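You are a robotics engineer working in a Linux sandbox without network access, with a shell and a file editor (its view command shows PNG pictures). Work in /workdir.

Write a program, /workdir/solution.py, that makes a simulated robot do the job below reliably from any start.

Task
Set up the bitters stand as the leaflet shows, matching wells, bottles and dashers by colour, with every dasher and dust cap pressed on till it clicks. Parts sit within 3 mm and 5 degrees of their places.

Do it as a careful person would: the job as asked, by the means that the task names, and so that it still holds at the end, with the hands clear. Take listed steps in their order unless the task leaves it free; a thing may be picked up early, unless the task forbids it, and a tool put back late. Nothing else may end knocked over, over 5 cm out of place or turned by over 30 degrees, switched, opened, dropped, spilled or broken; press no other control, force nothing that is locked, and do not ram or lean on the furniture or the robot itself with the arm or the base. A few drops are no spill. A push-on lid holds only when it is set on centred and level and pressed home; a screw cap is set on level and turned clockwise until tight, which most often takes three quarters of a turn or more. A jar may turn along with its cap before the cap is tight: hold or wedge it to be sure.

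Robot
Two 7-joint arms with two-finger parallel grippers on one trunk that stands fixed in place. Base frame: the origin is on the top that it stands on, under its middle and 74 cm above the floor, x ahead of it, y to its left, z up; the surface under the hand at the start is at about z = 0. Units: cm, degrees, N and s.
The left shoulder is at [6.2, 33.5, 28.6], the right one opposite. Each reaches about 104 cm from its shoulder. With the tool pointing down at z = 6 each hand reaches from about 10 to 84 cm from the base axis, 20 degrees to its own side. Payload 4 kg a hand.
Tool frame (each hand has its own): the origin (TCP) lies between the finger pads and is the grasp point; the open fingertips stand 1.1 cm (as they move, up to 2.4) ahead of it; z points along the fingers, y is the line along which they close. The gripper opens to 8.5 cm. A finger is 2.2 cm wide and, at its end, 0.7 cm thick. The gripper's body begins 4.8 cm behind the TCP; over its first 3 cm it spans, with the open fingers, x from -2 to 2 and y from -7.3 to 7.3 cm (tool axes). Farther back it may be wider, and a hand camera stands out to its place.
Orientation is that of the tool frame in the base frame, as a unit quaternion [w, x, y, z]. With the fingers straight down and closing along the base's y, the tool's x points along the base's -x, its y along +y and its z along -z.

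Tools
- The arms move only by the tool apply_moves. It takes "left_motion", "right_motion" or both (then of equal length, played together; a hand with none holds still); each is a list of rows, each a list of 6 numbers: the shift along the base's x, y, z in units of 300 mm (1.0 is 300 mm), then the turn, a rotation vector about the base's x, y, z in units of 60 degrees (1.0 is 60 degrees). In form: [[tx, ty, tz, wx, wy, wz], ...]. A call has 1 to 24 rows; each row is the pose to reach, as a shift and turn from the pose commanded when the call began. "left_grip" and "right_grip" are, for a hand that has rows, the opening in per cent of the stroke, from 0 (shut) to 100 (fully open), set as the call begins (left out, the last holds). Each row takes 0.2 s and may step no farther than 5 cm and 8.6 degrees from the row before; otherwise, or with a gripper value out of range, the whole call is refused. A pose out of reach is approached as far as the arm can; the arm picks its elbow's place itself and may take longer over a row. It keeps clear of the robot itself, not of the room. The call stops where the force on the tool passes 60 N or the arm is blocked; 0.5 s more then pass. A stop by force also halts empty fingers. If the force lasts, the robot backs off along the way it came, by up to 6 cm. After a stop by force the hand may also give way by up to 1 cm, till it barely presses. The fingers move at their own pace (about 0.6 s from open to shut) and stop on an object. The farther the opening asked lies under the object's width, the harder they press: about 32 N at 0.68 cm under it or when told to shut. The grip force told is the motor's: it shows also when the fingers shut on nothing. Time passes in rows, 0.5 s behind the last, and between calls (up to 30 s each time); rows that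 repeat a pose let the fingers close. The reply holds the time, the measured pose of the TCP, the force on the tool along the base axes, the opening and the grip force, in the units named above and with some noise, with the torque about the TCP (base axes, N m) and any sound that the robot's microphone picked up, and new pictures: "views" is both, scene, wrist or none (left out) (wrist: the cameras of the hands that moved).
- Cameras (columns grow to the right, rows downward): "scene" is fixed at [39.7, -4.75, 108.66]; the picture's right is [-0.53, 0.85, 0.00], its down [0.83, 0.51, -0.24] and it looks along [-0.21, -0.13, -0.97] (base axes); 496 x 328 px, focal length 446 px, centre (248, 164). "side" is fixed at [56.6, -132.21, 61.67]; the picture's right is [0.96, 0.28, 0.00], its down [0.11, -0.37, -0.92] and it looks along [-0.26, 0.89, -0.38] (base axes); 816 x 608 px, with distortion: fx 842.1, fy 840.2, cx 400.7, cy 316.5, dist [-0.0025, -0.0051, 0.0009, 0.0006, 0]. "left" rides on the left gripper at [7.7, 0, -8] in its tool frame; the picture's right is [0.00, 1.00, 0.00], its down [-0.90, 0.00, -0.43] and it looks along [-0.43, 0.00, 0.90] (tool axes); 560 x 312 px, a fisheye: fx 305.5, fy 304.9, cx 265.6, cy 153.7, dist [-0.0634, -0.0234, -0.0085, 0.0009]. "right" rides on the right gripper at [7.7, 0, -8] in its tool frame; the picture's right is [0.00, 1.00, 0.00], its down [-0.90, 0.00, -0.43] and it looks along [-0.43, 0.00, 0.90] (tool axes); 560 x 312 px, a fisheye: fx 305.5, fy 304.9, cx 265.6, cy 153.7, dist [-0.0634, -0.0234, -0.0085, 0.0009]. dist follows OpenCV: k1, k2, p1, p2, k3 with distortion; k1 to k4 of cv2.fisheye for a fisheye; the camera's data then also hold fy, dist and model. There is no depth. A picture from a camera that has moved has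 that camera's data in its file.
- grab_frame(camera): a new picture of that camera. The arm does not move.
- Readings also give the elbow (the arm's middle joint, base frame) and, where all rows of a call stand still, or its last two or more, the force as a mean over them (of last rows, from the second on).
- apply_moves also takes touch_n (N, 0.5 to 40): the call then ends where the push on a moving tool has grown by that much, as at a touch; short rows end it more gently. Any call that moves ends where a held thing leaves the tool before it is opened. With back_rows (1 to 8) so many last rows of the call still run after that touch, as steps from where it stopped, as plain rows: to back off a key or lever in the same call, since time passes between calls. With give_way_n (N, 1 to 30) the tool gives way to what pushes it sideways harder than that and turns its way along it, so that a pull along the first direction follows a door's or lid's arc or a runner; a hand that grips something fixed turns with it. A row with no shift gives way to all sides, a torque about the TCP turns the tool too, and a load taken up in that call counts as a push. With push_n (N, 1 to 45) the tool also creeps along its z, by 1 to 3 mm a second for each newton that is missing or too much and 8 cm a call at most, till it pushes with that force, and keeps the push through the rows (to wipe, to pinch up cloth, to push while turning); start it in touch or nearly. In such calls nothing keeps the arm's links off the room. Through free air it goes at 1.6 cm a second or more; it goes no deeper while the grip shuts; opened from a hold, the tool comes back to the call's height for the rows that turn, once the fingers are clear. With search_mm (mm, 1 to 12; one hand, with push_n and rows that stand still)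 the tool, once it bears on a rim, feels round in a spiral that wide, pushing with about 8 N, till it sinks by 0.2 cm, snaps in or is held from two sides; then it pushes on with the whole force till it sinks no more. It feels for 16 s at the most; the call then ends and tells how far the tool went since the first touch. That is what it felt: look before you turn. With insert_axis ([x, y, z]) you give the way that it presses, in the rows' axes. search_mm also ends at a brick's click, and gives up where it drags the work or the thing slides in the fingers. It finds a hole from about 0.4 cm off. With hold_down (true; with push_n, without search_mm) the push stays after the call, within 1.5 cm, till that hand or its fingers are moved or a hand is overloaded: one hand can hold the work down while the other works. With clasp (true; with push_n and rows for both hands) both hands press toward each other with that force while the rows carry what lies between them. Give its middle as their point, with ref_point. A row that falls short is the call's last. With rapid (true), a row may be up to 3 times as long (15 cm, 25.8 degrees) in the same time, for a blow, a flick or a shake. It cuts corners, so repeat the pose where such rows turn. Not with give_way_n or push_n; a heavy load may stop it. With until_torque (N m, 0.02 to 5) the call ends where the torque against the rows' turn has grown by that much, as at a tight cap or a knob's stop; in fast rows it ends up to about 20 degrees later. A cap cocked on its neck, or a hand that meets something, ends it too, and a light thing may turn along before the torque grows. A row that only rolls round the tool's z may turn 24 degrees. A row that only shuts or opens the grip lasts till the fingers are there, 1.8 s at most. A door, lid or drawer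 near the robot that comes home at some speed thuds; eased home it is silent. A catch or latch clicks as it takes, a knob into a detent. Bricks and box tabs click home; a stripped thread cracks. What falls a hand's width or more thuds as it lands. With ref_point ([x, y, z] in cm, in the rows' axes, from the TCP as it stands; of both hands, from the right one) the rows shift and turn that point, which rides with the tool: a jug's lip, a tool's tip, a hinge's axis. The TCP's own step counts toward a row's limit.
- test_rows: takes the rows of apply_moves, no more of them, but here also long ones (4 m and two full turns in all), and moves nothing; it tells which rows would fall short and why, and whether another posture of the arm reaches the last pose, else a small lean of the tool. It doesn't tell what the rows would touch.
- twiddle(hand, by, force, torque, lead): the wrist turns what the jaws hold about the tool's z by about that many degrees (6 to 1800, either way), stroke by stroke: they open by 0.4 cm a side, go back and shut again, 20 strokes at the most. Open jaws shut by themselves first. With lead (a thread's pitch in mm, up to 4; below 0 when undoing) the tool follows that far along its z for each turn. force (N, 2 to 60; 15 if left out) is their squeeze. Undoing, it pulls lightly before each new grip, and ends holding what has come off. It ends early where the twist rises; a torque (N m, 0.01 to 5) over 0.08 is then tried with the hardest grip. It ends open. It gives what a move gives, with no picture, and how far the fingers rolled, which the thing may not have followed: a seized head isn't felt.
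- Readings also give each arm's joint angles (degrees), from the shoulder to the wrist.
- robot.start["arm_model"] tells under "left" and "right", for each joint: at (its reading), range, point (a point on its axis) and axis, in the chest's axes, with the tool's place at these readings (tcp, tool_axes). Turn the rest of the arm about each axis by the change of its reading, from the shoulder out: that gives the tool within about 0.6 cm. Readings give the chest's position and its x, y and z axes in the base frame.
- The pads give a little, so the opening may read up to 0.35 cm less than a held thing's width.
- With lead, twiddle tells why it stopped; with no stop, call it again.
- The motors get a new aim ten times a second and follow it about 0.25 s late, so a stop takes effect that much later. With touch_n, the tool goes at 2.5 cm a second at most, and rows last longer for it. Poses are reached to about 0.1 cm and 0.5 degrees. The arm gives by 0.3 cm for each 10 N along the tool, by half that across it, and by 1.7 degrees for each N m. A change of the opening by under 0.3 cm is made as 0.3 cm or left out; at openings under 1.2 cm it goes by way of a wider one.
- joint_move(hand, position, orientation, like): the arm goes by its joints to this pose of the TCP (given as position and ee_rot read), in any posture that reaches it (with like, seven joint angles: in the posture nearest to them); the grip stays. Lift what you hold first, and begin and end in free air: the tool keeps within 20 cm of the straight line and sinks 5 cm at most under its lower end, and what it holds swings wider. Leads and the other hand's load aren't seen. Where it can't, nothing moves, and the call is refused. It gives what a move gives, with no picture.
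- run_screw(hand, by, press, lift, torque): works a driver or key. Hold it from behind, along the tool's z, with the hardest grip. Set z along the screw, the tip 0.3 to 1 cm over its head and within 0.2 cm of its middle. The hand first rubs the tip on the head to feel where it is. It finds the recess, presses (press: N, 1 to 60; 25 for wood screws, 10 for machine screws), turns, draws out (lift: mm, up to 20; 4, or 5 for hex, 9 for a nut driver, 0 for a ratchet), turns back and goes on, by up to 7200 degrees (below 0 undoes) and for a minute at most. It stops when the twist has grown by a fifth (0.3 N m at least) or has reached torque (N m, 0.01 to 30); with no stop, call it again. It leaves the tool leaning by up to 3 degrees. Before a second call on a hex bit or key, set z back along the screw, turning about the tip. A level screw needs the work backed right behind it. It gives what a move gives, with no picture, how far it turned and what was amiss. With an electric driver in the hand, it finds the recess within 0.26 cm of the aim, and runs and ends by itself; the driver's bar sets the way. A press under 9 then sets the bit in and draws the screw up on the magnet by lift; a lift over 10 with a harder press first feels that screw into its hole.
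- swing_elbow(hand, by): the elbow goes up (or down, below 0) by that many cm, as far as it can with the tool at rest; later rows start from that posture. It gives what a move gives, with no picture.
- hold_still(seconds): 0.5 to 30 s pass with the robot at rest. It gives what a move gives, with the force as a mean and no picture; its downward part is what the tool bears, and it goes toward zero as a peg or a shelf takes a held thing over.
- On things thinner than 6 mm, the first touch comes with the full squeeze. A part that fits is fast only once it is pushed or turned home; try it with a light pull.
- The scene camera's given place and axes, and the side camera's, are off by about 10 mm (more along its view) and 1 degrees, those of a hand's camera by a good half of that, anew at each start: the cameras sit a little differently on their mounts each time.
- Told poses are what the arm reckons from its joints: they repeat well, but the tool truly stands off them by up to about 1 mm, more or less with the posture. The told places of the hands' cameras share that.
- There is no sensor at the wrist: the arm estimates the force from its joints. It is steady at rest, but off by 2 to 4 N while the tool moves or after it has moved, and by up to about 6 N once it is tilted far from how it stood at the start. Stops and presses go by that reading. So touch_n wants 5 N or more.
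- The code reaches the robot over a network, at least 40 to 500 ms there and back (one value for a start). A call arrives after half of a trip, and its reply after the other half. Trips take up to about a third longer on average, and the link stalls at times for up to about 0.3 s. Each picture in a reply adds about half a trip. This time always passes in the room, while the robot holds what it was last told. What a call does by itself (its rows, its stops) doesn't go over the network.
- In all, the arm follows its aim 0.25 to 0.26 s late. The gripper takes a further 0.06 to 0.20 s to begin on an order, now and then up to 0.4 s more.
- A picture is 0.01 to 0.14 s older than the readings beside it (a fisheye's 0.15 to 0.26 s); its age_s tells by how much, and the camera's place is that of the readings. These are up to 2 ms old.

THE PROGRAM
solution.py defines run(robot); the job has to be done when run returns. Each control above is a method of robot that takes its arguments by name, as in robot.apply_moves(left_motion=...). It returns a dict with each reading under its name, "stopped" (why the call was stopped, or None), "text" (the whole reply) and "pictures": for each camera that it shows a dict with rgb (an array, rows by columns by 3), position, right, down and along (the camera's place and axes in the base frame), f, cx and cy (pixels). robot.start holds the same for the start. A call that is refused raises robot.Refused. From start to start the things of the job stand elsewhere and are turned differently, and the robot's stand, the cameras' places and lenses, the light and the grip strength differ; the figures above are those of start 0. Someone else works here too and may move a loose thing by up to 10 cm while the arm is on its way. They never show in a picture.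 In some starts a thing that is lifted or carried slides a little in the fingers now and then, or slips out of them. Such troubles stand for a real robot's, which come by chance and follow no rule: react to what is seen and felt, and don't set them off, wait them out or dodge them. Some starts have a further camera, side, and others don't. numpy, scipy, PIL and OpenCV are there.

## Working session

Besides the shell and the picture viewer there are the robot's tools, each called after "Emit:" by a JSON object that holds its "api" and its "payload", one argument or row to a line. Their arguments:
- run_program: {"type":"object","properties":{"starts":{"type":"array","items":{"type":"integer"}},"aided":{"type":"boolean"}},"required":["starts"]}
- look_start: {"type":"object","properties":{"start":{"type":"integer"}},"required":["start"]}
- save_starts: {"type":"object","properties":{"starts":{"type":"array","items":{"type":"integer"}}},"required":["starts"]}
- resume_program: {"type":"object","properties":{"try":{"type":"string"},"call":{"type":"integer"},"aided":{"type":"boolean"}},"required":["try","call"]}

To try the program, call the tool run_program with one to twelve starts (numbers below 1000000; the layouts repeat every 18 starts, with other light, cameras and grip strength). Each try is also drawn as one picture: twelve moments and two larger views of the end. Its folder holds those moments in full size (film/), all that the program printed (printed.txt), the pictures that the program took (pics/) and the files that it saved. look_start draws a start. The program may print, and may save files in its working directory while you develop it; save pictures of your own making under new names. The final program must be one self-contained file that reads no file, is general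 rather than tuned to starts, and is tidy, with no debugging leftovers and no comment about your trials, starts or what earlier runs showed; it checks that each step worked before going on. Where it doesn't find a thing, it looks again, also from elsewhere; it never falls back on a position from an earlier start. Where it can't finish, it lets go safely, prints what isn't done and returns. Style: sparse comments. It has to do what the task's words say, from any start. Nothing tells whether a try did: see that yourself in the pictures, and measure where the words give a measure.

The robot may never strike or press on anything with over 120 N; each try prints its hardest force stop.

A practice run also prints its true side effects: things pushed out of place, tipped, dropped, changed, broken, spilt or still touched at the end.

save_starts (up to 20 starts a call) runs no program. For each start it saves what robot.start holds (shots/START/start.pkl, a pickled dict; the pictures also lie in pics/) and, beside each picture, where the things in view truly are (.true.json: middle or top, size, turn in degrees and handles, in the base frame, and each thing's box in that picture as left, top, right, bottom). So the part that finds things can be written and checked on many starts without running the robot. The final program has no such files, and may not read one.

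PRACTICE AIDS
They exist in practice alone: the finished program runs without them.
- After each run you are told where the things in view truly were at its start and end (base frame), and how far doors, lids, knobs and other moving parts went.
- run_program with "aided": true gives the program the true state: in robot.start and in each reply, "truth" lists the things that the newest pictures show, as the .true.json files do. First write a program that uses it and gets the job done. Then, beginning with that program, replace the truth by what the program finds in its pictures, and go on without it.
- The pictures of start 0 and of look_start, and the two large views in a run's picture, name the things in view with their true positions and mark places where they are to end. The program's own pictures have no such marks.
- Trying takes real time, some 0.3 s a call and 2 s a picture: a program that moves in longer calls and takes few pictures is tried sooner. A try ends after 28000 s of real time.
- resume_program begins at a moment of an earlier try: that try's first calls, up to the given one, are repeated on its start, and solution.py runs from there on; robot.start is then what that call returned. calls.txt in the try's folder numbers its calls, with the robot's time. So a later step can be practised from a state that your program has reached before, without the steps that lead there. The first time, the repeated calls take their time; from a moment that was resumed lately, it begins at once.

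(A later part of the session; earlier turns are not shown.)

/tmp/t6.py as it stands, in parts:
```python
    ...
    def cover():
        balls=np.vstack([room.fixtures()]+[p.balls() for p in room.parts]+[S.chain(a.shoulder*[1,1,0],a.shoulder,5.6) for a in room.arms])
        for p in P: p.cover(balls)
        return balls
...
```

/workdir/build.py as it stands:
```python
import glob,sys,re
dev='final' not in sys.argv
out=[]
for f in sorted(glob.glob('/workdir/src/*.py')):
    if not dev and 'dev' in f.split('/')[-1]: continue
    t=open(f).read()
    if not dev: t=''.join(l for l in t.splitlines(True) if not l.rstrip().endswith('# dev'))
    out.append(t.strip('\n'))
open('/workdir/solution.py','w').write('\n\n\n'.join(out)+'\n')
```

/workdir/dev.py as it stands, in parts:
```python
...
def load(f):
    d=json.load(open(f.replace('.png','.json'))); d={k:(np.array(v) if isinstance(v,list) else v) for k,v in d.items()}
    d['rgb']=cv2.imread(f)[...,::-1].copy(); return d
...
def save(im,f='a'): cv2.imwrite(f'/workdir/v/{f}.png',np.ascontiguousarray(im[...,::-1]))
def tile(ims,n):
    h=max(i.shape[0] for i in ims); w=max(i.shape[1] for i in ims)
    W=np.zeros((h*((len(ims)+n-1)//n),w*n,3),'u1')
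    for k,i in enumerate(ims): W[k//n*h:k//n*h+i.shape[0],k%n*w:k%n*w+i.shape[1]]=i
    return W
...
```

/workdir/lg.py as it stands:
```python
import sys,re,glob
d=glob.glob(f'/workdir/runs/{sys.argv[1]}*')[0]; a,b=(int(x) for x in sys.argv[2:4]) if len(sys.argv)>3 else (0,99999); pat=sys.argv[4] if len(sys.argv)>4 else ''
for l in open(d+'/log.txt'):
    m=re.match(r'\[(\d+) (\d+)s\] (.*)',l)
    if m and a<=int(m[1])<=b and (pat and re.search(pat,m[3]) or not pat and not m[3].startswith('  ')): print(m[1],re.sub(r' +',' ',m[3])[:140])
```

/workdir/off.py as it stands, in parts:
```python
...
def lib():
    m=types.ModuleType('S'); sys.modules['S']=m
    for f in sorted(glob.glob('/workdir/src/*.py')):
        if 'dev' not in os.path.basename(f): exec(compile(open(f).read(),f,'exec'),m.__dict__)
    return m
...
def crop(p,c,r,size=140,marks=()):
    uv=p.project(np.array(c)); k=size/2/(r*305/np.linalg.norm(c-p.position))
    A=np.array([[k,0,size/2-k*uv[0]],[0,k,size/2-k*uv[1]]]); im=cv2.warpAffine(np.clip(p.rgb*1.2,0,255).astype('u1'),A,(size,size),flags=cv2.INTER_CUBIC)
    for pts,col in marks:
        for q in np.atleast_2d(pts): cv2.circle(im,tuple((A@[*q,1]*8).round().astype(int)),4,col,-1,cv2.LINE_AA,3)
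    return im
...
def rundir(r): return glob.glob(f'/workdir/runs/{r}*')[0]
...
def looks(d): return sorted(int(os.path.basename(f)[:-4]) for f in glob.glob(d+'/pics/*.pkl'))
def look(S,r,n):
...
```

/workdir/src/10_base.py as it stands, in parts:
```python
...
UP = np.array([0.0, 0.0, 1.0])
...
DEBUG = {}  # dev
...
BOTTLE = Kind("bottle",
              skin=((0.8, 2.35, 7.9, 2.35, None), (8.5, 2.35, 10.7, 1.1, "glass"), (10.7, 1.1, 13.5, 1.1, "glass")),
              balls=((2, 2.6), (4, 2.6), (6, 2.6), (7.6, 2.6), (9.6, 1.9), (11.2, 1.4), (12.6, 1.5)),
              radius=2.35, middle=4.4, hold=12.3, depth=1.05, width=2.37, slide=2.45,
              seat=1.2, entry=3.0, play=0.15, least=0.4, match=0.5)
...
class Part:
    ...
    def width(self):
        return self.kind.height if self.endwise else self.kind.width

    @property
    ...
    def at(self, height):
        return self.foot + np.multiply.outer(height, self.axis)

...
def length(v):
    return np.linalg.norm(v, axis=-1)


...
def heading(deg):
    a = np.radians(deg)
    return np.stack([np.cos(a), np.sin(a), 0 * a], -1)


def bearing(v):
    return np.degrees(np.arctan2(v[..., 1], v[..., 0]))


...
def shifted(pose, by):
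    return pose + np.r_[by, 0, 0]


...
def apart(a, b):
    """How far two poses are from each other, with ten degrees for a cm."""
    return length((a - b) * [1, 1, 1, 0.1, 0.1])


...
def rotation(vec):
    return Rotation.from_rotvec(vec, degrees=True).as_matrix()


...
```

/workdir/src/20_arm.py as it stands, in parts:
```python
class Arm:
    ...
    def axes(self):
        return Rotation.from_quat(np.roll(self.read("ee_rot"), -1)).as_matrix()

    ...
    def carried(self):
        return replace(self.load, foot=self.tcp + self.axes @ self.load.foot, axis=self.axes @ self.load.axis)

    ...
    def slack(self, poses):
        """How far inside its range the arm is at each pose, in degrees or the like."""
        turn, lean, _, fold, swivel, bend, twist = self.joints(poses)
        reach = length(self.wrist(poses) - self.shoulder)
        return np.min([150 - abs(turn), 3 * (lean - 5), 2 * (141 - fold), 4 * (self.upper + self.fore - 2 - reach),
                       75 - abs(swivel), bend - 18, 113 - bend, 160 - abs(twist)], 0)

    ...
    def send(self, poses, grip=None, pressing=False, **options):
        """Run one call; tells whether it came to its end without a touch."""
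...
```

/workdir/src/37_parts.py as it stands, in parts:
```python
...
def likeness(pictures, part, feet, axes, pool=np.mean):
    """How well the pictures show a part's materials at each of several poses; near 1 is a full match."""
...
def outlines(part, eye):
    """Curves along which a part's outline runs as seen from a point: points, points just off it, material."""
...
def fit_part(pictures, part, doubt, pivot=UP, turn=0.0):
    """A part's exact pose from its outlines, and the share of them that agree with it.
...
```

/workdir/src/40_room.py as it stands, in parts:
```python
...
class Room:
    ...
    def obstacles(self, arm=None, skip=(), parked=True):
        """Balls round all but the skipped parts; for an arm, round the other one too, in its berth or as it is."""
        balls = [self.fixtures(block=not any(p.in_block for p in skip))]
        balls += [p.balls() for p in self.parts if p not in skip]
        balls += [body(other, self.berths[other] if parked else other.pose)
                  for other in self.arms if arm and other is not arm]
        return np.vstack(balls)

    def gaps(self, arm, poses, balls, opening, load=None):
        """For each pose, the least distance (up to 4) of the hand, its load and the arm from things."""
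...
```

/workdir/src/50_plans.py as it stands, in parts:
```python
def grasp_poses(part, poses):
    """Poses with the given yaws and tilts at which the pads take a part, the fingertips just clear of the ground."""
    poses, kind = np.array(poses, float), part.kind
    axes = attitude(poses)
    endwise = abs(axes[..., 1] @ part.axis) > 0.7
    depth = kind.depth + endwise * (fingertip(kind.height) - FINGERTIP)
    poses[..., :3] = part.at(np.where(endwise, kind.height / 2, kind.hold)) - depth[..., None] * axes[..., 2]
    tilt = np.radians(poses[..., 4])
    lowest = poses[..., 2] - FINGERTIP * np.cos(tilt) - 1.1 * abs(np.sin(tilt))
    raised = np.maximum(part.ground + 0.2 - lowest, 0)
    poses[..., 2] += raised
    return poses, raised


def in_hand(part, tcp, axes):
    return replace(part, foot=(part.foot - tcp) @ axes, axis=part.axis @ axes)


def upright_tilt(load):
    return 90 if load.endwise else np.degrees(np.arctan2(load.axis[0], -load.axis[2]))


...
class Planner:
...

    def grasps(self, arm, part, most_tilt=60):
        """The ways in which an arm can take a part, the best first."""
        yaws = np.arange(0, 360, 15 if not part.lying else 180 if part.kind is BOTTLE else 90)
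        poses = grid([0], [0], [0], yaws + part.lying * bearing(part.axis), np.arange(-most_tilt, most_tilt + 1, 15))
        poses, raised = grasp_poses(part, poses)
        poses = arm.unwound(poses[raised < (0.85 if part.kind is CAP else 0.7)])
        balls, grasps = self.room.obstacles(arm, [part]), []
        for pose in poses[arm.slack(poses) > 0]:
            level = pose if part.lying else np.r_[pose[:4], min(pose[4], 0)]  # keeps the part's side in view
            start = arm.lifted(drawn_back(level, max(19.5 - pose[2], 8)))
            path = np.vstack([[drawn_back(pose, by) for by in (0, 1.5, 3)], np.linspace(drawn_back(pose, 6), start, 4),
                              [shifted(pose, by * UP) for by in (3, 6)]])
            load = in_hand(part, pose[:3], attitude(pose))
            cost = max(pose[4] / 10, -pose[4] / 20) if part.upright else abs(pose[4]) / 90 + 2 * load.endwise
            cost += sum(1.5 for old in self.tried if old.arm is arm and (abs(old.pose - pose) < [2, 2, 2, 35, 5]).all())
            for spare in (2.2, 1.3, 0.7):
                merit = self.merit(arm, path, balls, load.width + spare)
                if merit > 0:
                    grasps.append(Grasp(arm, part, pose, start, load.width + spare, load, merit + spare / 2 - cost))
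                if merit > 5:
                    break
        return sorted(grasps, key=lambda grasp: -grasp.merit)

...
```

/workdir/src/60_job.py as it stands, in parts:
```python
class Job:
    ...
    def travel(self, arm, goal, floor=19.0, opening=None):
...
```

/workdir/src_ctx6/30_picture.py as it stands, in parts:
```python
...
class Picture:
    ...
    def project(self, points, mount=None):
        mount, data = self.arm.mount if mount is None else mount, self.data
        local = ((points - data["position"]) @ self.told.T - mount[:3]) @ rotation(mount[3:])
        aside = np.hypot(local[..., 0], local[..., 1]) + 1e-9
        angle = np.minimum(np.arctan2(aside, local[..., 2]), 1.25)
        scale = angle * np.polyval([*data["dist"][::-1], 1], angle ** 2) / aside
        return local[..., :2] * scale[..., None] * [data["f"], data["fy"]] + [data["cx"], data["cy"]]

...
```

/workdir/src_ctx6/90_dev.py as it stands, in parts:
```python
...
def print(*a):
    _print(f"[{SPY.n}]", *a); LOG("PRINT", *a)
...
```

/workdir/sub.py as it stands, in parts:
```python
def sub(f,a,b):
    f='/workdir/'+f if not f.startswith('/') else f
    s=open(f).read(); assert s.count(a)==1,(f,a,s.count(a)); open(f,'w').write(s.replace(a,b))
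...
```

```bash
cd /workdir && cat > scen/drops2.py <<'E'
DROP = {}
_carry = Job.carry
def carry(job, arm, poses, rise):
    if not DROP:
        rng = DROP["rng"] = np.random.default_rng(int(SPY.start["pictures"]["left"]["rgb"].sum()))
        DROP["n"] = int(rng.integers(0, 4))
    rng, start = DROP["rng"], arm.pose.copy()
    armed = rise > 4 and DROP["n"] == 0
    DROP["n"] -= rise > 4
    if armed:
        pose = poses[0]
        for _ in range(40):
            way = heading(bearing(start[:3] - pose[:3]) + rng.uniform(-50, 50)); d = rng.uniform(2.2, 5.5)
            goal = shifted(pose, rise * UP + d * way)
            if job.room.gaps(arm, goal[None], job.room.obstacles(arm), 2.4, arm.load)[0] > 0.3 and arm.slack(goal) > 0: break
        job.travel(arm, goal, floor=0)
        print("INJECT", arm.load, arm.carried().foot.round(1), round(d, 1))
        load, arm.load = arm.load, None
        arm.send(np.array([shifted(arm.pose, -k * 0.2 * way) for k in (1, 2, 3, 3)]), grip=load.width + 1.2, pressing=True)
        arm.send(np.array([shifted(arm.pose, k * 1.5 * UP) for k in (1, 2, 2)]), pressing=True)
        arm.load = load
        arm.send(np.array([arm.pose] * 4), grip=0, pressing=True)
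    return _carry(job, arm, poses, rise)
Job.carry = carry
_assemble = Job.assemble
_step2 = Job.step
class Enough(Exception): pass
def step2(job, kind):
    if kind is not BOTTLE: raise Enough()
    _step2(job, kind)
Job.step = step2
E
cp scen/drops2.py src/95_dev_scenario.py && python3 build.py
```

```text
(no output)
```

Emit:
{"api": "run_program", "payload": {
  "starts": [54,55,57,58,59,60,62,63]
}}

```text
start 54: the program ran to its end; ended at 486 s after 259 calls; force stops 0; side effects: none; picture: runs/033_start54/film.png
truly, at the start (base frame, cm): bitters stand middle [27.5, -4.1, 2.1], turned -44.0 degrees; red bitters bottle middle [7.2, -8.4, 6.8], turned -96.0 degrees; green bitters bottle middle [11.7, 20.4, 6.8], turned 31.0 degrees; yellow bitters bottle middle [1.3, 13.4, 6.8], turned 135.0 degrees; purple bitters bottle middle [10.0, 0.2, 6.8], turned -137.0 degrees; red dasher middle [32.5, -21.8, 3.0], turned 101.0 degrees; dust cap middle [48.5, -25.8, 1.1], turned 154.0 degrees; green dasher middle [19.8, -18.5, 3.0], turned -2.0 degrees; dust cap middle [45.3, -19.9, 1.1], turned 112.0 degrees; yellow dasher middle [40.1, -47.6, 3.0], turned 103.0 degrees; dust cap middle [44.3, -24.4, 1.1], turned 92.0 degrees; purple dasher middle [32.8, -29.6, 3.6], turned 135.0 degrees; dust cap middle [53.0, -26.5, 1.1], turned 146.0 degrees; leaflet middle [42.4, 8.3, 13.3], turned -42.0 degrees; white button middle [53.6, -51.1, 0.9], turned -45.0 degrees; blue button middle [57.7, -47.0, 0.9], turned -45.0 degrees
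truly, at the end (base frame, cm): bitters stand middle [27.5, -4.1, 2.1], turned -44.0 degrees; red bitters bottle middle [19.6, 3.5, 8.0], turned -96.0 degrees; green bitters bottle middle [24.8, -1.6, 8.0], turned 31.0 degrees; yellow bitters bottle middle [30.2, -6.8, 8.0], turned 135.0 degrees; purple bitters bottle middle [35.5, -11.8, 8.0], turned -137.0 degrees; red dasher middle [32.5, -21.8, 3.0], turned 101.0 degrees; dust cap middle [48.5, -25.8, 1.1], turned 154.0 degrees; green dasher middle [19.8, -18.5, 3.0], turned -2.0 degrees; dust cap middle [45.3, -19.9, 1.1], turned 112.0 degrees; yellow dasher middle [40.1, -47.6, 3.0], turned 103.0 degrees; dust cap middle [44.3, -24.4, 1.1], turned 92.0 degrees; purple dasher middle [32.8, -29.6, 3.6], turned 135.0 degrees; dust cap middle [53.0, -26.5, 1.1], turned 146.0 degrees; leaflet middle [42.4, 8.3, 13.3], turned -42.0 degrees; drying block middle [34.9, -31.6, 1.0], turned -45.0 degrees
[180] INJECT yellow bottle [25.3 -4.9  9.7] 5.2
[183] Setback: the yellow bottle slipped out of the fingers.
[259] CRASH Enough() [('run', 1891), ('run', 1824), ('work', 1796), ('assemble', 1783), ('step2', 1925)]
[259] end: home 4, sim 485s real 456s cpu 61s

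start 55: the program ran to its end; ended at 475 s after 263 calls; force stops 0; side effects: none; picture: runs/033_start55/film.png
truly, at the start (base frame, cm): bitters stand middle [36.3, 3.6, 2.1], turned -88.0 degrees; red bitters bottle middle [15.3, 9.8, 6.8], turned 122.0 degrees; green bitters bottle middle [26.4, 32.5, 6.8], turned 2.0 degrees; yellow bitters bottle middle [16.5, 18.6, 6.8], turned -1.0 degrees; purple bitters bottle middle [27.5, 23.7, 6.8], turned -34.0 degrees; red dasher middle [26.5, -16.2, 3.0], turned 30.0 degrees; dust cap middle [44.2, -22.0, 1.1], turned 70.0 degrees; green dasher middle [28.4, -9.3, 3.0], turned -94.0 degrees; dust cap middle [28.2, -35.9, 1.1], turned 5.0 degrees; yellow dasher middle [8.1, -20.8, 3.0], turned 32.0 degrees; dust cap middle [49.3, -17.9, 1.1], turned -148.0 degrees; purple dasher middle [17.0, -7.6, 3.6], turned 92.0 degrees; dust cap middle [40.7, -18.6, 1.1], turned 34.0 degrees; leaflet middle [58.2, 14.4, 13.3], turned -83.0 degrees; nozzle middle [36.3, -48.6, 2.5], turned 172.0 degrees; nozzle rest middle [36.3, -49.5, 0.7], turned -90.0 degrees
truly, at the end (base frame, cm): bitters stand middle [36.3, 3.6, 2.1], turned -88.0 degrees; red bitters bottle middle [35.9, 14.8, 8.0], turned 120.0 degrees; green bitters bottle middle [36.1, 7.4, 8.0], turned 2.0 degrees; yellow bitters bottle middle [36.4, -0.2, 8.0], turned -3.0 degrees; purple bitters bottle middle [36.7, -7.6, 8.0], turned -34.0 degrees; red dasher middle [26.5, -16.2, 3.0], turned 30.0 degrees; dust cap middle [44.2, -22.0, 1.1], turned 70.0 degrees; green dasher middle [28.4, -9.3, 3.0], turned -94.0 degrees; dust cap middle [28.2, -35.9, 1.1], turned 5.0 degrees; yellow dasher middle [8.1, -20.8, 3.0], turned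 32.0 degrees; dust cap middle [49.3, -17.9, 1.1], turned -148.0 degrees; purple dasher middle [17.0, -7.6, 3.6], turned 92.0 degrees; dust cap middle [40.7, -18.6, 1.1], turned 34.0 degrees; leaflet middle [58.2, 14.4, 13.3], turned -83.0 degrees; drying block middle [17.1, -10.5, 1.0], turned -88.0 degrees
[174] INJECT yellow bottle [33.2  0.6  9.7] 3.3
[177] Setback: the yellow bottle slipped out of the fingers.
[263] CRASH Enough() [('run', 1891), ('run', 1824), ('work', 1796), ('assemble', 1783), ('step2', 1925)]
[263] end: home 4, sim 474s real 456s cpu 62s

start 57: the program ran to its end; ended at 526 s after 265 calls; force stops 0; side effects: none; picture: runs/033_start57/film.png
truly, at the start (base frame, cm): bitters stand middle [32.0, -3.2, 2.1], turned -88.0 degrees; red bitters bottle middle [12.8, 13.1, 6.8], turned 125.0 degrees; green bitters bottle middle [26.7, 33.0, 6.8], turned 97.0 degrees; yellow bitters bottle middle [8.5, 24.3, 6.8], turned -171.0 degrees; purple bitters bottle middle [39.3, 19.9, 6.8], turned -46.0 degrees; red dasher middle [29.1, -22.8, 3.0], turned -155.0 degrees; dust cap middle [41.7, -18.9, 1.1], turned 123.0 degrees; green dasher middle [21.3, -9.8, 3.0], turned 75.0 degrees; dust cap middle [39.3, -36.8, 1.1], turned -154.0 degrees; yellow dasher middle [30.4, -34.9, 1.3], turned -91.0 degrees; dust cap middle [51.2, -22.6, 1.1], turned -123.0 degrees; purple dasher middle [16.1, -18.4, 3.0], turned 147.0 degrees; dust cap middle [37.4, -27.3, 1.1], turned -175.0 degrees; leaflet middle [58.5, 3.0, 13.3], turned -95.0 degrees; nozzle middle [36.3, -58.6, 2.5], turned 172.0 degrees; nozzle rest middle [36.3, -59.5, 0.7], turned -90.0 degrees
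truly, at the end (base frame, cm): bitters stand middle [32.0, -3.2, 2.1], turned -88.0 degrees; red bitters bottle middle [31.5, 7.9, 8.0], turned 125.0 degrees; green bitters bottle middle [31.9, 0.5, 8.0], turned 98.0 degrees; yellow bitters bottle middle [32.2, -6.9, 8.0], turned -171.0 degrees; purple bitters bottle middle [32.5, -14.4, 8.0], turned -60.0 degrees; red dasher middle [29.1, -22.8, 3.0], turned -155.0 degrees; dust cap middle [41.7, -18.9, 1.1], turned 123.0 degrees; green dasher middle [21.3, -9.8, 3.0], turned 75.0 degrees; dust cap middle [39.3, -36.8, 1.1], turned -154.0 degrees; yellow dasher middle [30.4, -34.9, 1.3], turned -91.0 degrees; dust cap middle [51.2, -22.6, 1.1], turned -123.0 degrees; purple dasher middle [16.1, -18.4, 3.0], turned 147.0 degrees; dust cap middle [37.4, -27.3, 1.1], turned -175.0 degrees; drying block middle [22.3, -27.0, 1.0], turned -90.0 degrees; leaflet middle [58.5, 3.0, 13.3], turned -95.0 degrees
[124] INJECT purple bottle [ 31.8 -10.4   9.7] 3.9
[127] Setback: the purple bottle slipped out of the fingers.
[265] CRASH Enough() [('run', 1891), ('run', 1824), ('work', 1796), ('assemble', 1783), ('step2', 1925)]
[265] end: home 4, sim 525s real 473s cpu 72s

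start 58: the program ran to its end; ended at 458 s after 270 calls; force stops 0; side effects: none; picture: runs/033_start58/film.png
truly, at the start (base frame, cm): bitters stand middle [42.1, 0.7, 2.1], turned 93.0 degrees; red bitters bottle middle [18.2, 7.3, 6.8], turned 58.0 degrees; green bitters bottle middle [23.0, 21.3, 6.8], turned -77.0 degrees; yellow bitters bottle middle [27.4, 41.7, 6.8], turned 47.0 degrees; purple bitters bottle middle [29.9, 13.8, 6.8], turned 83.0 degrees; red dasher middle [16.5, -18.7, 3.0], turned -88.0 degrees; dust cap middle [27.6, -12.9, 1.1], turned -13.0 degrees; green dasher middle [11.0, 6.8, 3.0], turned -71.0 degrees; dust cap middle [44.8, -18.6, 1.1], turned 43.0 degrees; yellow dasher middle [28.3, -28.5, 3.0], turned -99.0 degrees; dust cap middle [32.9, -10.2, 1.1], turned 83.0 degrees; purple dasher middle [27.5, -2.6, 3.0], turned 49.0 degrees; dust cap middle [42.6, -32.9, 1.1], turned -53.0 degrees; leaflet middle [59.1, 3.9, 13.3], turned -92.0 degrees; nozzle middle [36.3, -48.6, 2.5], turned 172.0 degrees; nozzle rest middle [36.3, -49.5, 0.7], turned -90.0 degrees
truly, at the end (base frame, cm): bitters stand middle [42.1, 0.7, 2.1], turned 93.0 degrees; red bitters bottle middle [42.7, -10.3, 8.0], turned 58.0 degrees; green bitters bottle middle [42.3, -3.0, 8.0], turned -78.0 degrees; yellow bitters bottle middle [41.9, 4.4, 8.0], turned 68.0 degrees; purple bitters bottle middle [41.4, 11.7, 8.0], turned 84.0 degrees; red dasher middle [16.5, -18.7, 3.0], turned -88.0 degrees; dust cap middle [27.6, -12.9, 1.1], turned -13.0 degrees; green dasher middle [11.0, 6.8, 3.0], turned -71.0 degrees; dust cap middle [44.8, -18.6, 1.1], turned 43.0 degrees; yellow dasher middle [28.3, -28.5, 3.0],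 turned -99.0 degrees; dust cap middle [32.9, -10.2, 1.1], turned 83.0 degrees; purple dasher middle [27.5, -2.6, 3.0], turned 49.0 degrees; dust cap middle [42.6, -32.9, 1.1], turned -53.0 degrees; leaflet middle [59.1, 3.9, 13.3], turned -92.0 degrees; drying block middle [22.3, -17.0, 1.0], turned -90.0 degrees
[206] INJECT green bottle [39.4 -3.   9.8] 3.1
[209] Setback: the green bottle slipped out of the fingers.
[270] CRASH Enough() [('run', 1891), ('run', 1824), ('work', 1796), ('assemble', 1783), ('step2', 1925)]
[270] end: home 4, sim 458s real 477s cpu 75s

start 59: the program ran to its end; ended at 415 s after 264 calls; force stops 0; side effects: none; picture: runs/033_start59/film.png
truly, at the start (base frame, cm): bitters stand middle [39.4, 5.3, 2.1], turned -88.0 degrees; red bitters bottle middle [15.6, 29.6, 6.8], turned -131.0 degrees; green bitters bottle middle [32.8, 44.6, 6.8], turned -107.0 degrees; yellow bitters bottle middle [24.2, 38.2, 6.8], turned -70.0 degrees; purple bitters bottle middle [27.2, 16.2, 6.8], turned 5.0 degrees; red dasher middle [12.4, -10.7, 3.0], turned 161.0 degrees; dust cap middle [40.9, -22.3, 1.1], turned 98.0 degrees; green dasher middle [29.2, -7.1, 3.0], turned 142.0 degrees; dust cap middle [30.1, -15.6, 1.1], turned 93.0 degrees; yellow dasher middle [13.4, -21.2, 3.0], turned -20.0 degrees; dust cap middle [35.9, -21.6, 1.1], turned -171.0 degrees; purple dasher middle [30.6, -0.1, 3.0], turned -82.0 degrees; dust cap middle [48.1, -20.5, 1.1], turned 171.0 degrees; leaflet middle [59.3, 8.4, 13.3], turned -85.0 degrees; drying block middle [22.3, -17.0, 1.0], turned -90.0 degrees; nozzle middle [36.3, -48.6, 2.5], turned 172.0 degrees
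truly, at the end (base frame, cm): bitters stand middle [39.4, 5.3, 2.1], turned -88.0 degrees; red bitters bottle middle [39.0, 16.5, 8.0], turned -176.0 degrees; green bitters bottle middle [39.3, 9.1, 8.0], turned -107.0 degrees; yellow bitters bottle middle [39.5, 1.6, 8.0], turned -88.0 degrees; purple bitters bottle middle [39.7, -5.7, 8.0], turned 5.0 degrees; red dasher middle [12.4, -10.7, 3.0], turned 161.0 degrees; dust cap middle [40.9, -22.3, 1.1], turned 98.0 degrees; green dasher middle [29.2, -7.1, 3.0], turned 142.0 degrees; dust cap middle [30.1, -15.6, 1.1], turned 93.0 degrees; yellow dasher middle [13.4, -21.2, 3.0], turned -20.0 degrees; dust cap middle [35.9, -21.6, 1.1], turned -171.0 degrees; purple dasher middle [30.6, -0.1, 3.0], turned -82.0 degrees; dust cap middle [48.1, -20.5, 1.1], turned 171.0 degrees; leaflet middle [59.3, 8.4, 13.3], turned -85.0 degrees; drying block middle [22.3, -17.0, 1.0], turned -90.0 degrees
[178] INJECT yellow bottle [36.   4.1  9.7] 4.2
[181] Setback: the yellow bottle slipped out of the fingers.
[264] CRASH Enough() [('run', 1891), ('run', 1824), ('work', 1796), ('assemble', 1783), ('step2', 1925)]
[264] end: home 4, sim 415s real 429s cpu 64s

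start 60: the program ran to its end; ended at 543 s after 329 calls; force stops 0; side effects: none; picture: runs/033_start60/film.png
truly, at the start (base frame, cm): bitters stand middle [36.7, 9.8, 2.1], turned -89.0 degrees; red bitters bottle middle [22.9, 29.0, 6.8], turned -174.0 degrees; green bitters bottle middle [43.8, 36.0, 6.8], turned -38.0 degrees; yellow bitters bottle middle [15.9, 34.2, 6.8], turned 12.0 degrees; purple bitters bottle middle [33.1, 35.8, 6.8], turned 9.0 degrees; red dasher middle [35.3, -21.6, 3.0], turned 126.0 degrees; dust cap middle [31.6, -10.9, 1.1], turned -12.0 degrees; green dasher middle [29.4, -3.1, 3.0], turned 11.0 degrees; dust cap middle [27.5, -18.8, 1.1], turned 60.0 degrees; yellow dasher middle [4.6, -15.5, 3.0], turned -152.0 degrees; dust cap middle [36.3, -14.6, 1.1], turned -168.0 degrees; purple dasher middle [8.8, -0.5, 3.0], turned -44.0 degrees; dust cap middle [44.6, -18.1, 1.1], turned -16.0 degrees; leaflet middle [53.8, 6.6, 13.3], turned -86.0 degrees; nozzle middle [36.3, -43.6, 2.5], turned 172.0 degrees; nozzle rest middle [36.3, -44.5, 0.7], turned -90.0 degrees
truly, at the end (base frame, cm): bitters stand middle [36.7, 9.8, 2.1], turned -89.0 degrees; red bitters bottle middle [36.5, 20.9, 8.0], turned -174.0 degrees; green bitters bottle middle [36.7, 13.5, 8.0], turned -38.0 degrees; yellow bitters bottle middle [23.9, 8.8, 2.4], turned -108.0 degrees; purple bitters bottle middle [36.9, -1.3, 8.0], turned 8.0 degrees; red dasher middle [35.3, -21.6, 3.0], turned 126.0 degrees; dust cap middle [31.6, -10.9, 1.1], turned -12.0 degrees; green dasher middle [29.4, -3.1, 3.0], turned 11.0 degrees; dust cap middle [27.5, -18.8, 1.1], turned 60.0 degrees; yellow dasher middle [4.6, -15.5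, 3.0], turned -152.0 degrees; dust cap middle [36.3, -14.6, 1.1], turned -168.0 degrees; purple dasher middle [8.8, -0.5, 3.0], turned -44.0 degrees; dust cap middle [44.6, -18.1, 1.1], turned -16.0 degrees
[203] INJECT yellow bottle [33.2  9.3  9.6] 4.8
[206] Setback: the yellow bottle slipped out of the fingers.
[268] Setback: the yellow bottle did not come to rest.
[279] Setback: the yellow bottle did not come to rest.
[289] Setback: the yellow bottle did not come to rest.
[299] Setback: the yellow bottle did not come to rest.
[309] Setback: the yellow bottle did not come to rest.
[329] Not done: the bottle for the yellow well.
[329] Not done: the dasher for the red well.
[329] Not done: the dasher for the green well.
[329] Not done: the dasher for the yellow well.
[329] Not done: the dasher for the purple well.
[329] Not done: the dust cap for the red well.
[329] Not done: the dust cap for the green well.
[329] Not done: the dust cap for the yellow well.
[329] Not done: the dust cap for the purple well.
[329] end: home 3, sim 543s real 509s cpu 68s

start 62: the program ran to its end; ended at 420 s after 263 calls; force stops 0; side effects: none; picture: runs/033_start62/film.png
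truly, at the start (base frame, cm): bitters stand middle [36.4, -9.4, 2.1], turned -102.0 degrees; red bitters bottle middle [18.0, 12.1, 6.8], turned 101.0 degrees; green bitters bottle middle [33.4, 29.5, 6.8], turned -2.0 degrees; yellow bitters bottle middle [18.2, 35.0, 6.8], turned -16.0 degrees; purple bitters bottle middle [34.4, 17.0, 6.8], turned 136.0 degrees; red dasher middle [18.4, -26.3, 3.0], turned -15.0 degrees; dust cap middle [36.5, -27.6, 1.1], turned -44.0 degrees; green dasher middle [25.0, -3.9, 3.0], turned 141.0 degrees; dust cap middle [37.8, -38.3, 1.1], turned -34.0 degrees; yellow dasher middle [28.3, -46.4, 1.3], turned -163.0 degrees; dust cap middle [42.0, -28.9, 1.1], turned 108.0 degrees; purple dasher middle [22.5, -15.0, 3.0], turned 16.0 degrees; dust cap middle [45.3, -32.9, 1.1], turned -133.0 degrees; leaflet middle [61.3, -7.9, 13.3], turned -92.0 degrees; nozzle middle [36.3, -58.6, 2.5], turned 172.0 degrees; blue button middle [27.6, -54.0, 0.9], turned -90.0 degrees
truly, at the end (base frame, cm): bitters stand middle [36.4, -9.4, 2.1], turned -102.0 degrees; red bitters bottle middle [38.8, 1.4, 8.0], turned 101.0 degrees; green bitters bottle middle [37.2, -5.8, 8.0], turned -2.0 degrees; yellow bitters bottle middle [35.6, -13.0, 8.0], turned 60.0 degrees; purple bitters bottle middle [34.1, -20.3, 8.0], turned 121.0 degrees; red dasher middle [18.4, -26.3, 3.0], turned -15.0 degrees; dust cap middle [36.5, -27.6, 1.1], turned -44.0 degrees; green dasher middle [25.0, -3.9, 3.0], turned 141.0 degrees; dust cap middle [37.8, -38.3, 1.1], turned -34.0 degrees; yellow dasher middle [28.3, -46.4, 1.3], turned -163.0 degrees; dust cap middle [42.0, -28.9, 1.1], turned 108.0 degrees; purple dasher middle [22.5, -15.0, 3.0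], turned 16.0 degrees; dust cap middle [45.3, -32.9, 1.1], turned -133.0 degrees; drying block middle [24.1, -30.1, 1.0], turned -91.0 degrees; leaflet middle [61.3, -7.9, 13.3], turned -92.0 degrees
[200] INJECT yellow bottle [ 33.2 -11.6   9.7] 2.8
[203] Setback: the yellow bottle slipped out of the fingers.
[263] CRASH Enough() [('run', 1891), ('run', 1824), ('work', 1796), ('assemble', 1783), ('step2', 1925)]
[263] end: home 4, sim 420s real 423s cpu 63s

start 63: the program ran to its end; ended at 508 s after 301 calls; force stops 0; side effects: none; picture: runs/033_start63/film.png
truly, at the start (base frame, cm): bitters stand middle [42.2, 11.5, 2.1], turned 85.0 degrees; red bitters bottle middle [35.0, 39.2, 6.8], turned -104.0 degrees; green bitters bottle middle [32.2, 47.8, 6.8], turned 88.0 degrees; yellow bitters bottle middle [19.4, 51.0, 6.8], turned -134.0 degrees; purple bitters bottle middle [20.2, 21.3, 6.8], turned -5.0 degrees; red dasher middle [11.8, -2.7, 3.0], turned -1.0 degrees; dust cap middle [31.8, -4.9, 1.1], turned 161.0 degrees; green dasher middle [27.3, 17.1, 3.0], turned -117.0 degrees; dust cap middle [32.8, -19.7, 1.1], turned 58.0 degrees; yellow dasher middle [38.2, -12.3, 3.0], turned -106.0 degrees; dust cap middle [46.1, -8.9, 1.1], turned -153.0 degrees; purple dasher middle [20.4, 5.4, 3.0], turned -124.0 degrees; dust cap middle [45.0, -18.9, 1.1], turned 32.0 degrees; leaflet middle [60.1, 13.9, 13.3], turned -89.0 degrees; drying block middle [22.3, -12.0, 1.0], turned -90.0 degrees; nozzle middle [36.3, -43.6, 2.5], turned 172.0 degrees
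truly, at the end (base frame, cm): bitters stand middle [42.2, 11.5, 2.1], turned 85.0 degrees; red bitters bottle middle [41.1, 0.4, 8.0], turned 62.0 degrees; green bitters bottle middle [41.9, 7.8, 8.0], turned 89.0 degrees; yellow bitters bottle middle [42.6, 15.2, 8.0], turned -135.0 degrees; purple bitters bottle middle [43.2, 22.5, 8.0], turned -110.0 degrees; red dasher middle [11.8, -2.7, 3.0], turned -1.0 degrees; dust cap middle [31.8, -4.9, 1.1], turned 161.0 degrees; green dasher middle [27.3, 17.1, 3.0], turned -117.0 degrees; dust cap middle [32.8, -19.7, 1.1], turned 58.0 degrees; yellow dasher middle [38.2, -12.3, 3.0], turned -106.0 degrees; dust cap middle [46.1, -8.9, 1.1], turned -153.0 degrees; purple dasher middle [20.4, 5.4, 3.0], turned -124.0 degrees; dust cap middle [45.0, -18.9, 1.1], turned 32.0 degrees; leaflet middle [60.1, 13.9, 13.3], turned -89.0 degrees; drying block middle [22.3, -12.0, 1.0], turned -90.0 degrees
[151] INJECT red bottle [37.6  3.5  9.7] 4.7
[154] Setback: the red bottle slipped out of the fingers.
[301] CRASH Enough() [('run', 1891), ('run', 1824), ('work', 1796), ('assemble', 1783), ('step2', 1925)]
[301] end: home 4, sim 508s real 474s cpu 63s
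```

```bash
cd /workdir && ./py lg.py 033_start60 203 329 'pick|shift|load|grip|set down|PRINT|track|heard' | cut -c1-170; ./py lg.py 033_start63 154 301 'pick|shift|load|grip|set down|PRINT|heard' | cut -c1-150 | head -12; sed -n '258,272p' runs/033_start60/calls.txt | cut -c1-200; cat > /tmp/e7.py <<'E'
from off import *
S=lib(); r='033_start60'
L=[n for n in looks(rundir(r)) if n>240]; print(L)
ims=[]
for n in L[:6]:
    p,_=look(S,r,n); im=np.clip(p.rgb*1.1,0,255).astype('u1').copy()
    if len(p.load):
        for q in p.project(p.load[:,:3]): cv2.circle(im,q.round().astype(int),2,(0,255,255),-1)
    cv2.putText(im,str(n),(3,18),0,.6,(255,255,0),2); ims.append(cv2.resize(im,None,fx=.7,fy=.7))
save(tile(ims,3))
E
./py /tmp/e7.py
```

```text
203 PRINT INJECT yellow bottle [33.2 9.3 9.6] 4.8
206 PRINT Setback: the yellow bottle slipped out of the fingers.
242 shift yellow bottle [22. 10. 0.] None
252 pick yellow bottle right [ 18.7 8.9 3.3 361.1 -30. ] 4.6 4.3
253 track yellow bottle [ 0.28 0.06 -0.02] 0.79 0.69
256 track yellow bottle [-0.1 0.01 0.05] 0.72 0.66
258 grip 2.32 23.3 [-10.64 -0.07 7.22]
265 load [ 0.01 -0.02 0.01] 0.0 0.19 2.28
268 PRINT Setback: the yellow bottle did not come to rest.
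276 load [-0.02 -0.09 -0.03] 0.0 0.13 2.28
279 PRINT Setback: the yellow bottle did not come to rest.
286 load [-0.05 -0.06 -0.05] 0.0 0.15 2.28
289 PRINT Setback: the yellow bottle did not come to rest.
296 load [-0.76 -0.02 0.49] 0.0 0.23 2.28
299 PRINT Setback: the yellow bottle did not come to rest.
306 load [-1.74 0.01 1.07] 0.0 0.29 2.28
309 PRINT Setback: the yellow bottle did not come to rest.
316 load [-0.04 -0.08 -0.04] 0.0 0.15 2.28
319 set down -0.23299033896462973 1.3
329 PRINT Not done: the bottle for the yellow well.
329 PRINT Not done: the dasher for the red well.
329 PRINT Not done: the dasher for the green well.
329 PRINT Not done: the dasher for the yellow well.
329 PRINT Not done: the dasher for the purple well.
329 PRINT Not done: the dust cap for the red well.
329 PRINT Not done: the dust cap for the green well.
329 PRINT Not done: the dust cap for the yellow well.
329 PRINT Not done: the dust cap for the purple well.
329 PRINT end: home 3, sim 543s real 509s cpu 68s
154 PRINT Setback: the red bottle slipped out of the fingers.
194 pick purple bottle right [ 20.4 21.5 13.4 210. -15. ] 4.6 10.3
199 grip 2.35 23.5 [ 3.14 -0.02 12.88]
205 load [-0. 0.04 -0. ] -0.0 0.67 2.35
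207 load [-0.02 0. 0.02] 0.0 0.61 2.35
223 pick yellow bottle left [ 19.4 51.3 13.3 225. -15. ] 4.6 9.3
228 grip 2.4 23.4 [ 3.23 -0.04 12.89]
235 load [-0.05 -0.04 0.01] 0.0 0.56 2.4
237 load [ 0. -0.02 -0. ] -0.0 0.62 2.4
244 shift red bottle [30. 8. 0.] None
254 pick red bottle right [ 23.2 5. 3.3 174.6 30. ] 4.6 3.7
260 grip 2.33 23.9 [10.62 -0.13 7.18]
258 432.2 s apply_moves
259 434.0 s apply_moves
260 434.1 s test_rows
261 436.0 s apply_moves
262 439.6 s apply_moves
263 441.5 s swing_elbow
264 441.6 s test_rows
265 441.7 s grab_frame
266 443.3 s apply_moves
267 446.9 s apply_moves
268 450.2 s apply_moves
269 451.8 s hold_still
270 453.4 s hold_still
271 454.6 s swing_elbow
272 454.7 s test_rows
[242, 253, 256, 265, 276, 286, 296, 306, 316]
```

View /workdir/v/a.png

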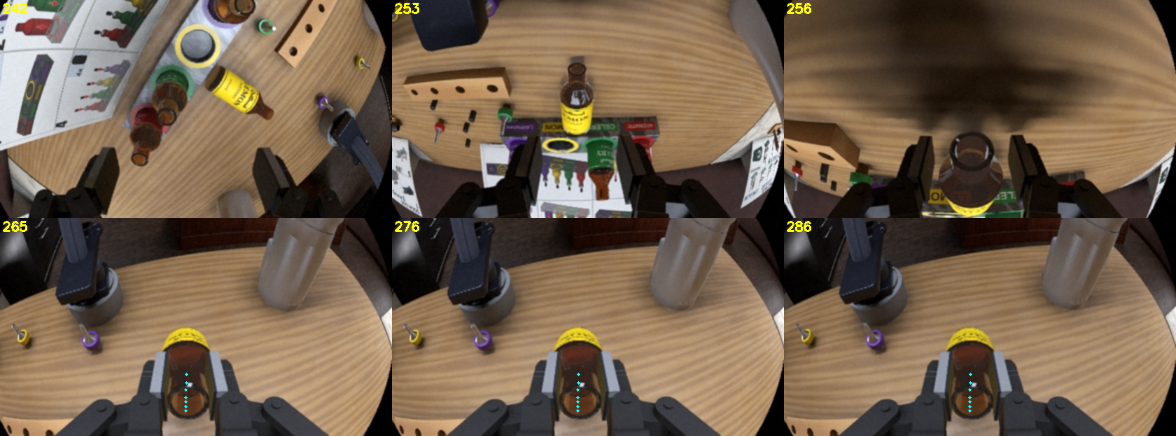

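```bash
cd /workdir && cat > /tmp/e8.py <<'E'
from off import *
S=lib(); ims=[]
C=[('033_start60',265),('033_start60',306),('033_start60',316)]
for r in ('033_start63','031_start66','033_start55'):
    k=0
    for n in looks(rundir(r)):
        ld=pickle.load(open(f'{rundir(r)}/pics/{n:03d}.pkl','rb'))[2]
        if ld and ld[0]=='bottle' and (abs(ld[3][0])>.6 or k<1): C.append((r,n)); k+=1
for r,n in C:
    p,_=look(S,r,n); p.cover(np.zeros((0,4))); a=p.arm; part=a.carried(); y=a.axes[:,1]; h=part.at(S.BOTTLE.hold)
    out=[]; A=np.arange(-90,91,7.5); Q=[]
    for t in A:
        ax=S.rotation(t*y)@part.axis; q=S.replace(part,foot=h-12.3*ax,axis=ax)
        f,ag=S.fit_part([p],q,[.15,.15,.15],y,5); out.append((ag,S.likeness([p],f,f.foot[None],f.axis[None])[0])); Q.append(f)
    out=np.array(out); b=out.sum(1).argmax()
    print(r,n,'tilt',round(S.upright_tilt(a.load)),'->',round(S.upright_tilt(S.in_hand(Q[b],a.tcp,a.axes))),'best',A[b]); print('   ',' '.join('%2d'%(100*v) for v in out[:,0])); print('   ',' '.join('%2d'%max(0,100*v) for v in out[:,1]))
    marks=[(p.project(c[0]),(0,255,255)) for c in S.outlines(Q[b],p.position)]
    ims.append(crop(p,h,5,200,marks))
save(tile(ims,5))
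E
./py /tmp/e8.py
```

```text
033_start60 265 tilt 60 -> 30 best 30.0
     0  0  0  0  0  0 20 29 27 33 30 21 22 23 24 28 30 31 21 19 15 21 23 23 19
    14 17 15 14 10  6 10 10  9 10 13 12 15 17 17 24 68 62  9  8  7  5  5  4  4
033_start60 306 tilt 60 -> 26 best 37.5
     0  0  0  0  0  0 16 24 24 32 31 20 20 24 25 34 25 30 27 20 20 21 21 21 10
    14 17 16 14 12  8  6 11 11 13 14 10 16 19 18 50 64 76  9  7  7  5  5  5  5
033_start60 316 tilt 60 -> 24 best 37.5
     0  0  0  0  0  0 19 27 25 31 31 25 11 25 26 35 24 30 27 17 14 20 24 18 21
    15 17 15 14 11  6 11 11  8 14 13 14 15 18 16 26 66 63  9  8  5  5  5  4  5
033_start63 128 tilt -15 -> -14 best 0.0
    23 21 25 26 20 25 26 14 17 26 37 40 69 25 45 29 28 28 31 30 33 47 33 28 62
    11 10  9 12 16  4 18 18 22 30 46 67 92 65 59 43 33 41 40 22 35 30 31 18 25
033_start63 270 tilt -60 -> -61 best 0.0
    27 25 16 21 18 15 15 18 35 25 29 48 86 21 26 23 33 40 16 28 35  0  0  0  0
    18 20 23 26 33 49 50 45 42 50 69 72 89 66 60 45 42 39 44 19 10  5  9 20 21
031_start66 181 tilt 0 -> 1 best 0.0
    41 29 28 25 31 18 25 51 36 19 35 44 89 40 27 22 24 17 17 16 21 26  9 38 28
     8  7  6  6  7 10 10 13 16 18 40 80 90 52 37 32 16 16 17 18 21 21 14 20 26
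031_start66 265 tilt 60 -> 61 best 0.0
     0  0  0  0  0  0  0 32 19 40 45 32 46 41 56 56 25 13 30 23 25 24 25 18 28
    19 19 16 15 16 18 18 19 18 14 12 18 27 19 16  9  6  5  3  3  3  3  1  1  1
033_start55 124 tilt -15 -> -14 best 0.0
    17 22 29 26 22 36 35 23 20 30 31 42 82 36 46 17 32 24 30 39 25 21 13 27 35
    13 11 10 13 20 21 21 22 19 30 46 84 92 61 59 38 38 26 37 40 43 43 33 30 20
```

View /workdir/v/a.png

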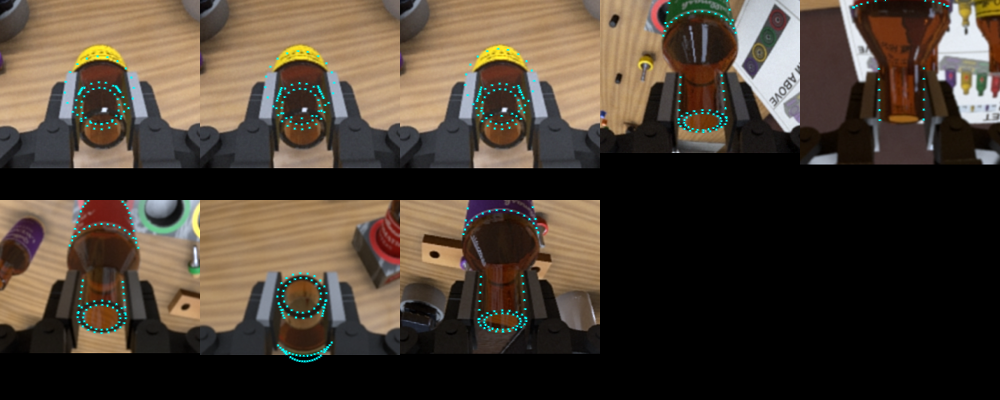

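```bash
cd /workdir && cat /tmp/m1.py | head -50; cat > /tmp/ed.py <<'E'
from sub import *
sub('src/50_plans.py','''    poses[..., :3] = part.at(np.where(endwise, kind.height / 2, kind.hold)) - depth''','''    hold = kind.middle if kind is BOTTLE and part.lying and DEBUG.get("body", 1) else kind.hold  # by its neck, it would swing
    poses[..., :3] = part.at(np.where(endwise, kind.height / 2, hold)) - depth''')
sub('src/10_base.py','''        return self.kind.height if self.endwise else self.kind.width
''','''        """For a part given in the tool frame: how far it keeps the pads apart."""
        if self.kind is BOTTLE and length(self.centre) < 3:
            return 2 * BOTTLE.radius
        return self.kind.height if self.endwise else self.kind.width
''')
sub('src/50_plans.py','''    def grasps(self, arm, part, most_tilt=60):
        """The ways in which an arm can take a part, the best first."""
''','''    def grasps(self, arm, part):
        """The ways in which an arm can take a part, the best first."""
        most_tilt = 45 if part.kind is BOTTLE else 60
''')
E
grep -n "grasps(arm" src/*.py
```

```text
# Monte Carlo: parts moved or dropped to random places; can the planner cope?
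import sys; sys.path.insert(0,'/tmp')
from t11 import *
rng=np.random.default_rng(int(sys.argv[2])); mode=sys.argv[1]
def solve(room,pl,part,c,busy):
    seat=room.seat(part.kind,c); under=room.stack(c); out=[]
    for _ in range(4):
        if pl.fittings(part,seat,under,busy): return out
        w=next(pl.shift(part,lambda p:pl.fittings(p,seat,under,busy)),None)
        if w is None: return out+['STUCK' if any(pl.grasps(a,part) for a in room.arms) else 'NOGRASP']
        gr,spot,yaw=w; out.append(f'[{gr.arm.name[0]}{gr.pose[4]:.0f}{"E" if gr.load.endwise else ""} {"lie" if yaw else "up"}]'); pl.tried.append(gr)
        if yaw is None: part.foot,part.axis=spot,S.UP
        else:
            pose=S.set_poses(gr.load,spot,yaw,True)[0]; ax=S.attitude(pose); part.foot,part.axis=pose[:3]+ax@gr.load.foot,ax@gr.load.axis
    return out+['LOOP']
for s in map(int,sys.argv[3:]):
    room,arms=scene(s); busy=arms[1]; t0=time.time(); n=0; res=[]; bad=[]
    for a in arms: setpose(S,a,room.berths[a])
    table=S.spatial.KDTree(room.bare[:,:2])
    for kind in S.KINDS:
        for c in S.COLOURS:
            part=[p for p in room.loose(kind) if p.colour in (c,'black')][0]; f0,a0=part.foot.copy(),part.axis.copy()
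            for k in range(2):
              for _ in range(50):
                if mode=='move':
                    part.foot=f0+rng.uniform(6,10)*S.heading(rng.uniform(0,360)); part.axis=a0
                    if part.upright: part.foot[2]=0
                else:
                    t=rng.uniform(); part.axis=S.heading(rng.uniform(0,360)); part.foot=(t*f0+(1-t)*room.well(c))*[1,1,0]+rng.normal(0,6,3)*[1,1,0]+kind.radius*S.UP-kind.middle*part.axis
                if S.gap_between(part.balls(),room.obstacles(skip=[part]))>(.5 if mode=='move' else -.2) and table.query(part.centre[:2])[0]<7 and not (abs((part.centre-room.leaflet*[1,1,0])@S.heading(room.leaflet[2]))<22 and (part.centre-room.leaflet*[1,1,0])@S.heading(room.leaflet[2]+90)>-10): break
              else: continue
              desc=f'{part.kind.name[:3]} {part.centre[:2].round(0)} {"lying %.0f"%S.bearing(part.axis) if part.lying else ""} gap {S.gap_between(part.balls(),room.obstacles(skip=[part])):.1f}'
              keep=(part.foot.copy(),part.axis.copy())
              o=solve(room,S.Planner(room),part,c,busy); n+=1; res.append(len(o))
              if o and o[-1] in('STUCK','NOGRASP','LOOP'):
                  bad.append(desc+' '+' '.join(o)); part.foot,part.axis=keep
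                  pickle.dump((s,[(p.kind.name,p.colour,p.foot,p.axis,next((cc for (kk,cc),q in room.home.items() if q is p),None),p is part) for p in room.parts],c),open(f'/tmp/mc/{mode}_{s}_{n}.pkl','wb')); bad[-1]=f'#{n} '+bad[-1]
            part.foot,part.axis=room.seat(kind,c),S.UP; room.home[kind,c]=part
    print(s,'t%.0f'%(time.time()-t0),n,np.bincount(res),*('\n     '+b for b in bad),flush=True)
src/50_plans.py:95:            for grasp in self.grasps(arm, part, 30):
src/50_plans.py:115:        grasps = sorted((grasp for arm in self.room.arms for grasp in self.grasps(arm, part)),
src/50_plans.py:135:                   for arm in self.room.arms for grasp in self.grasps(arm, part))
```

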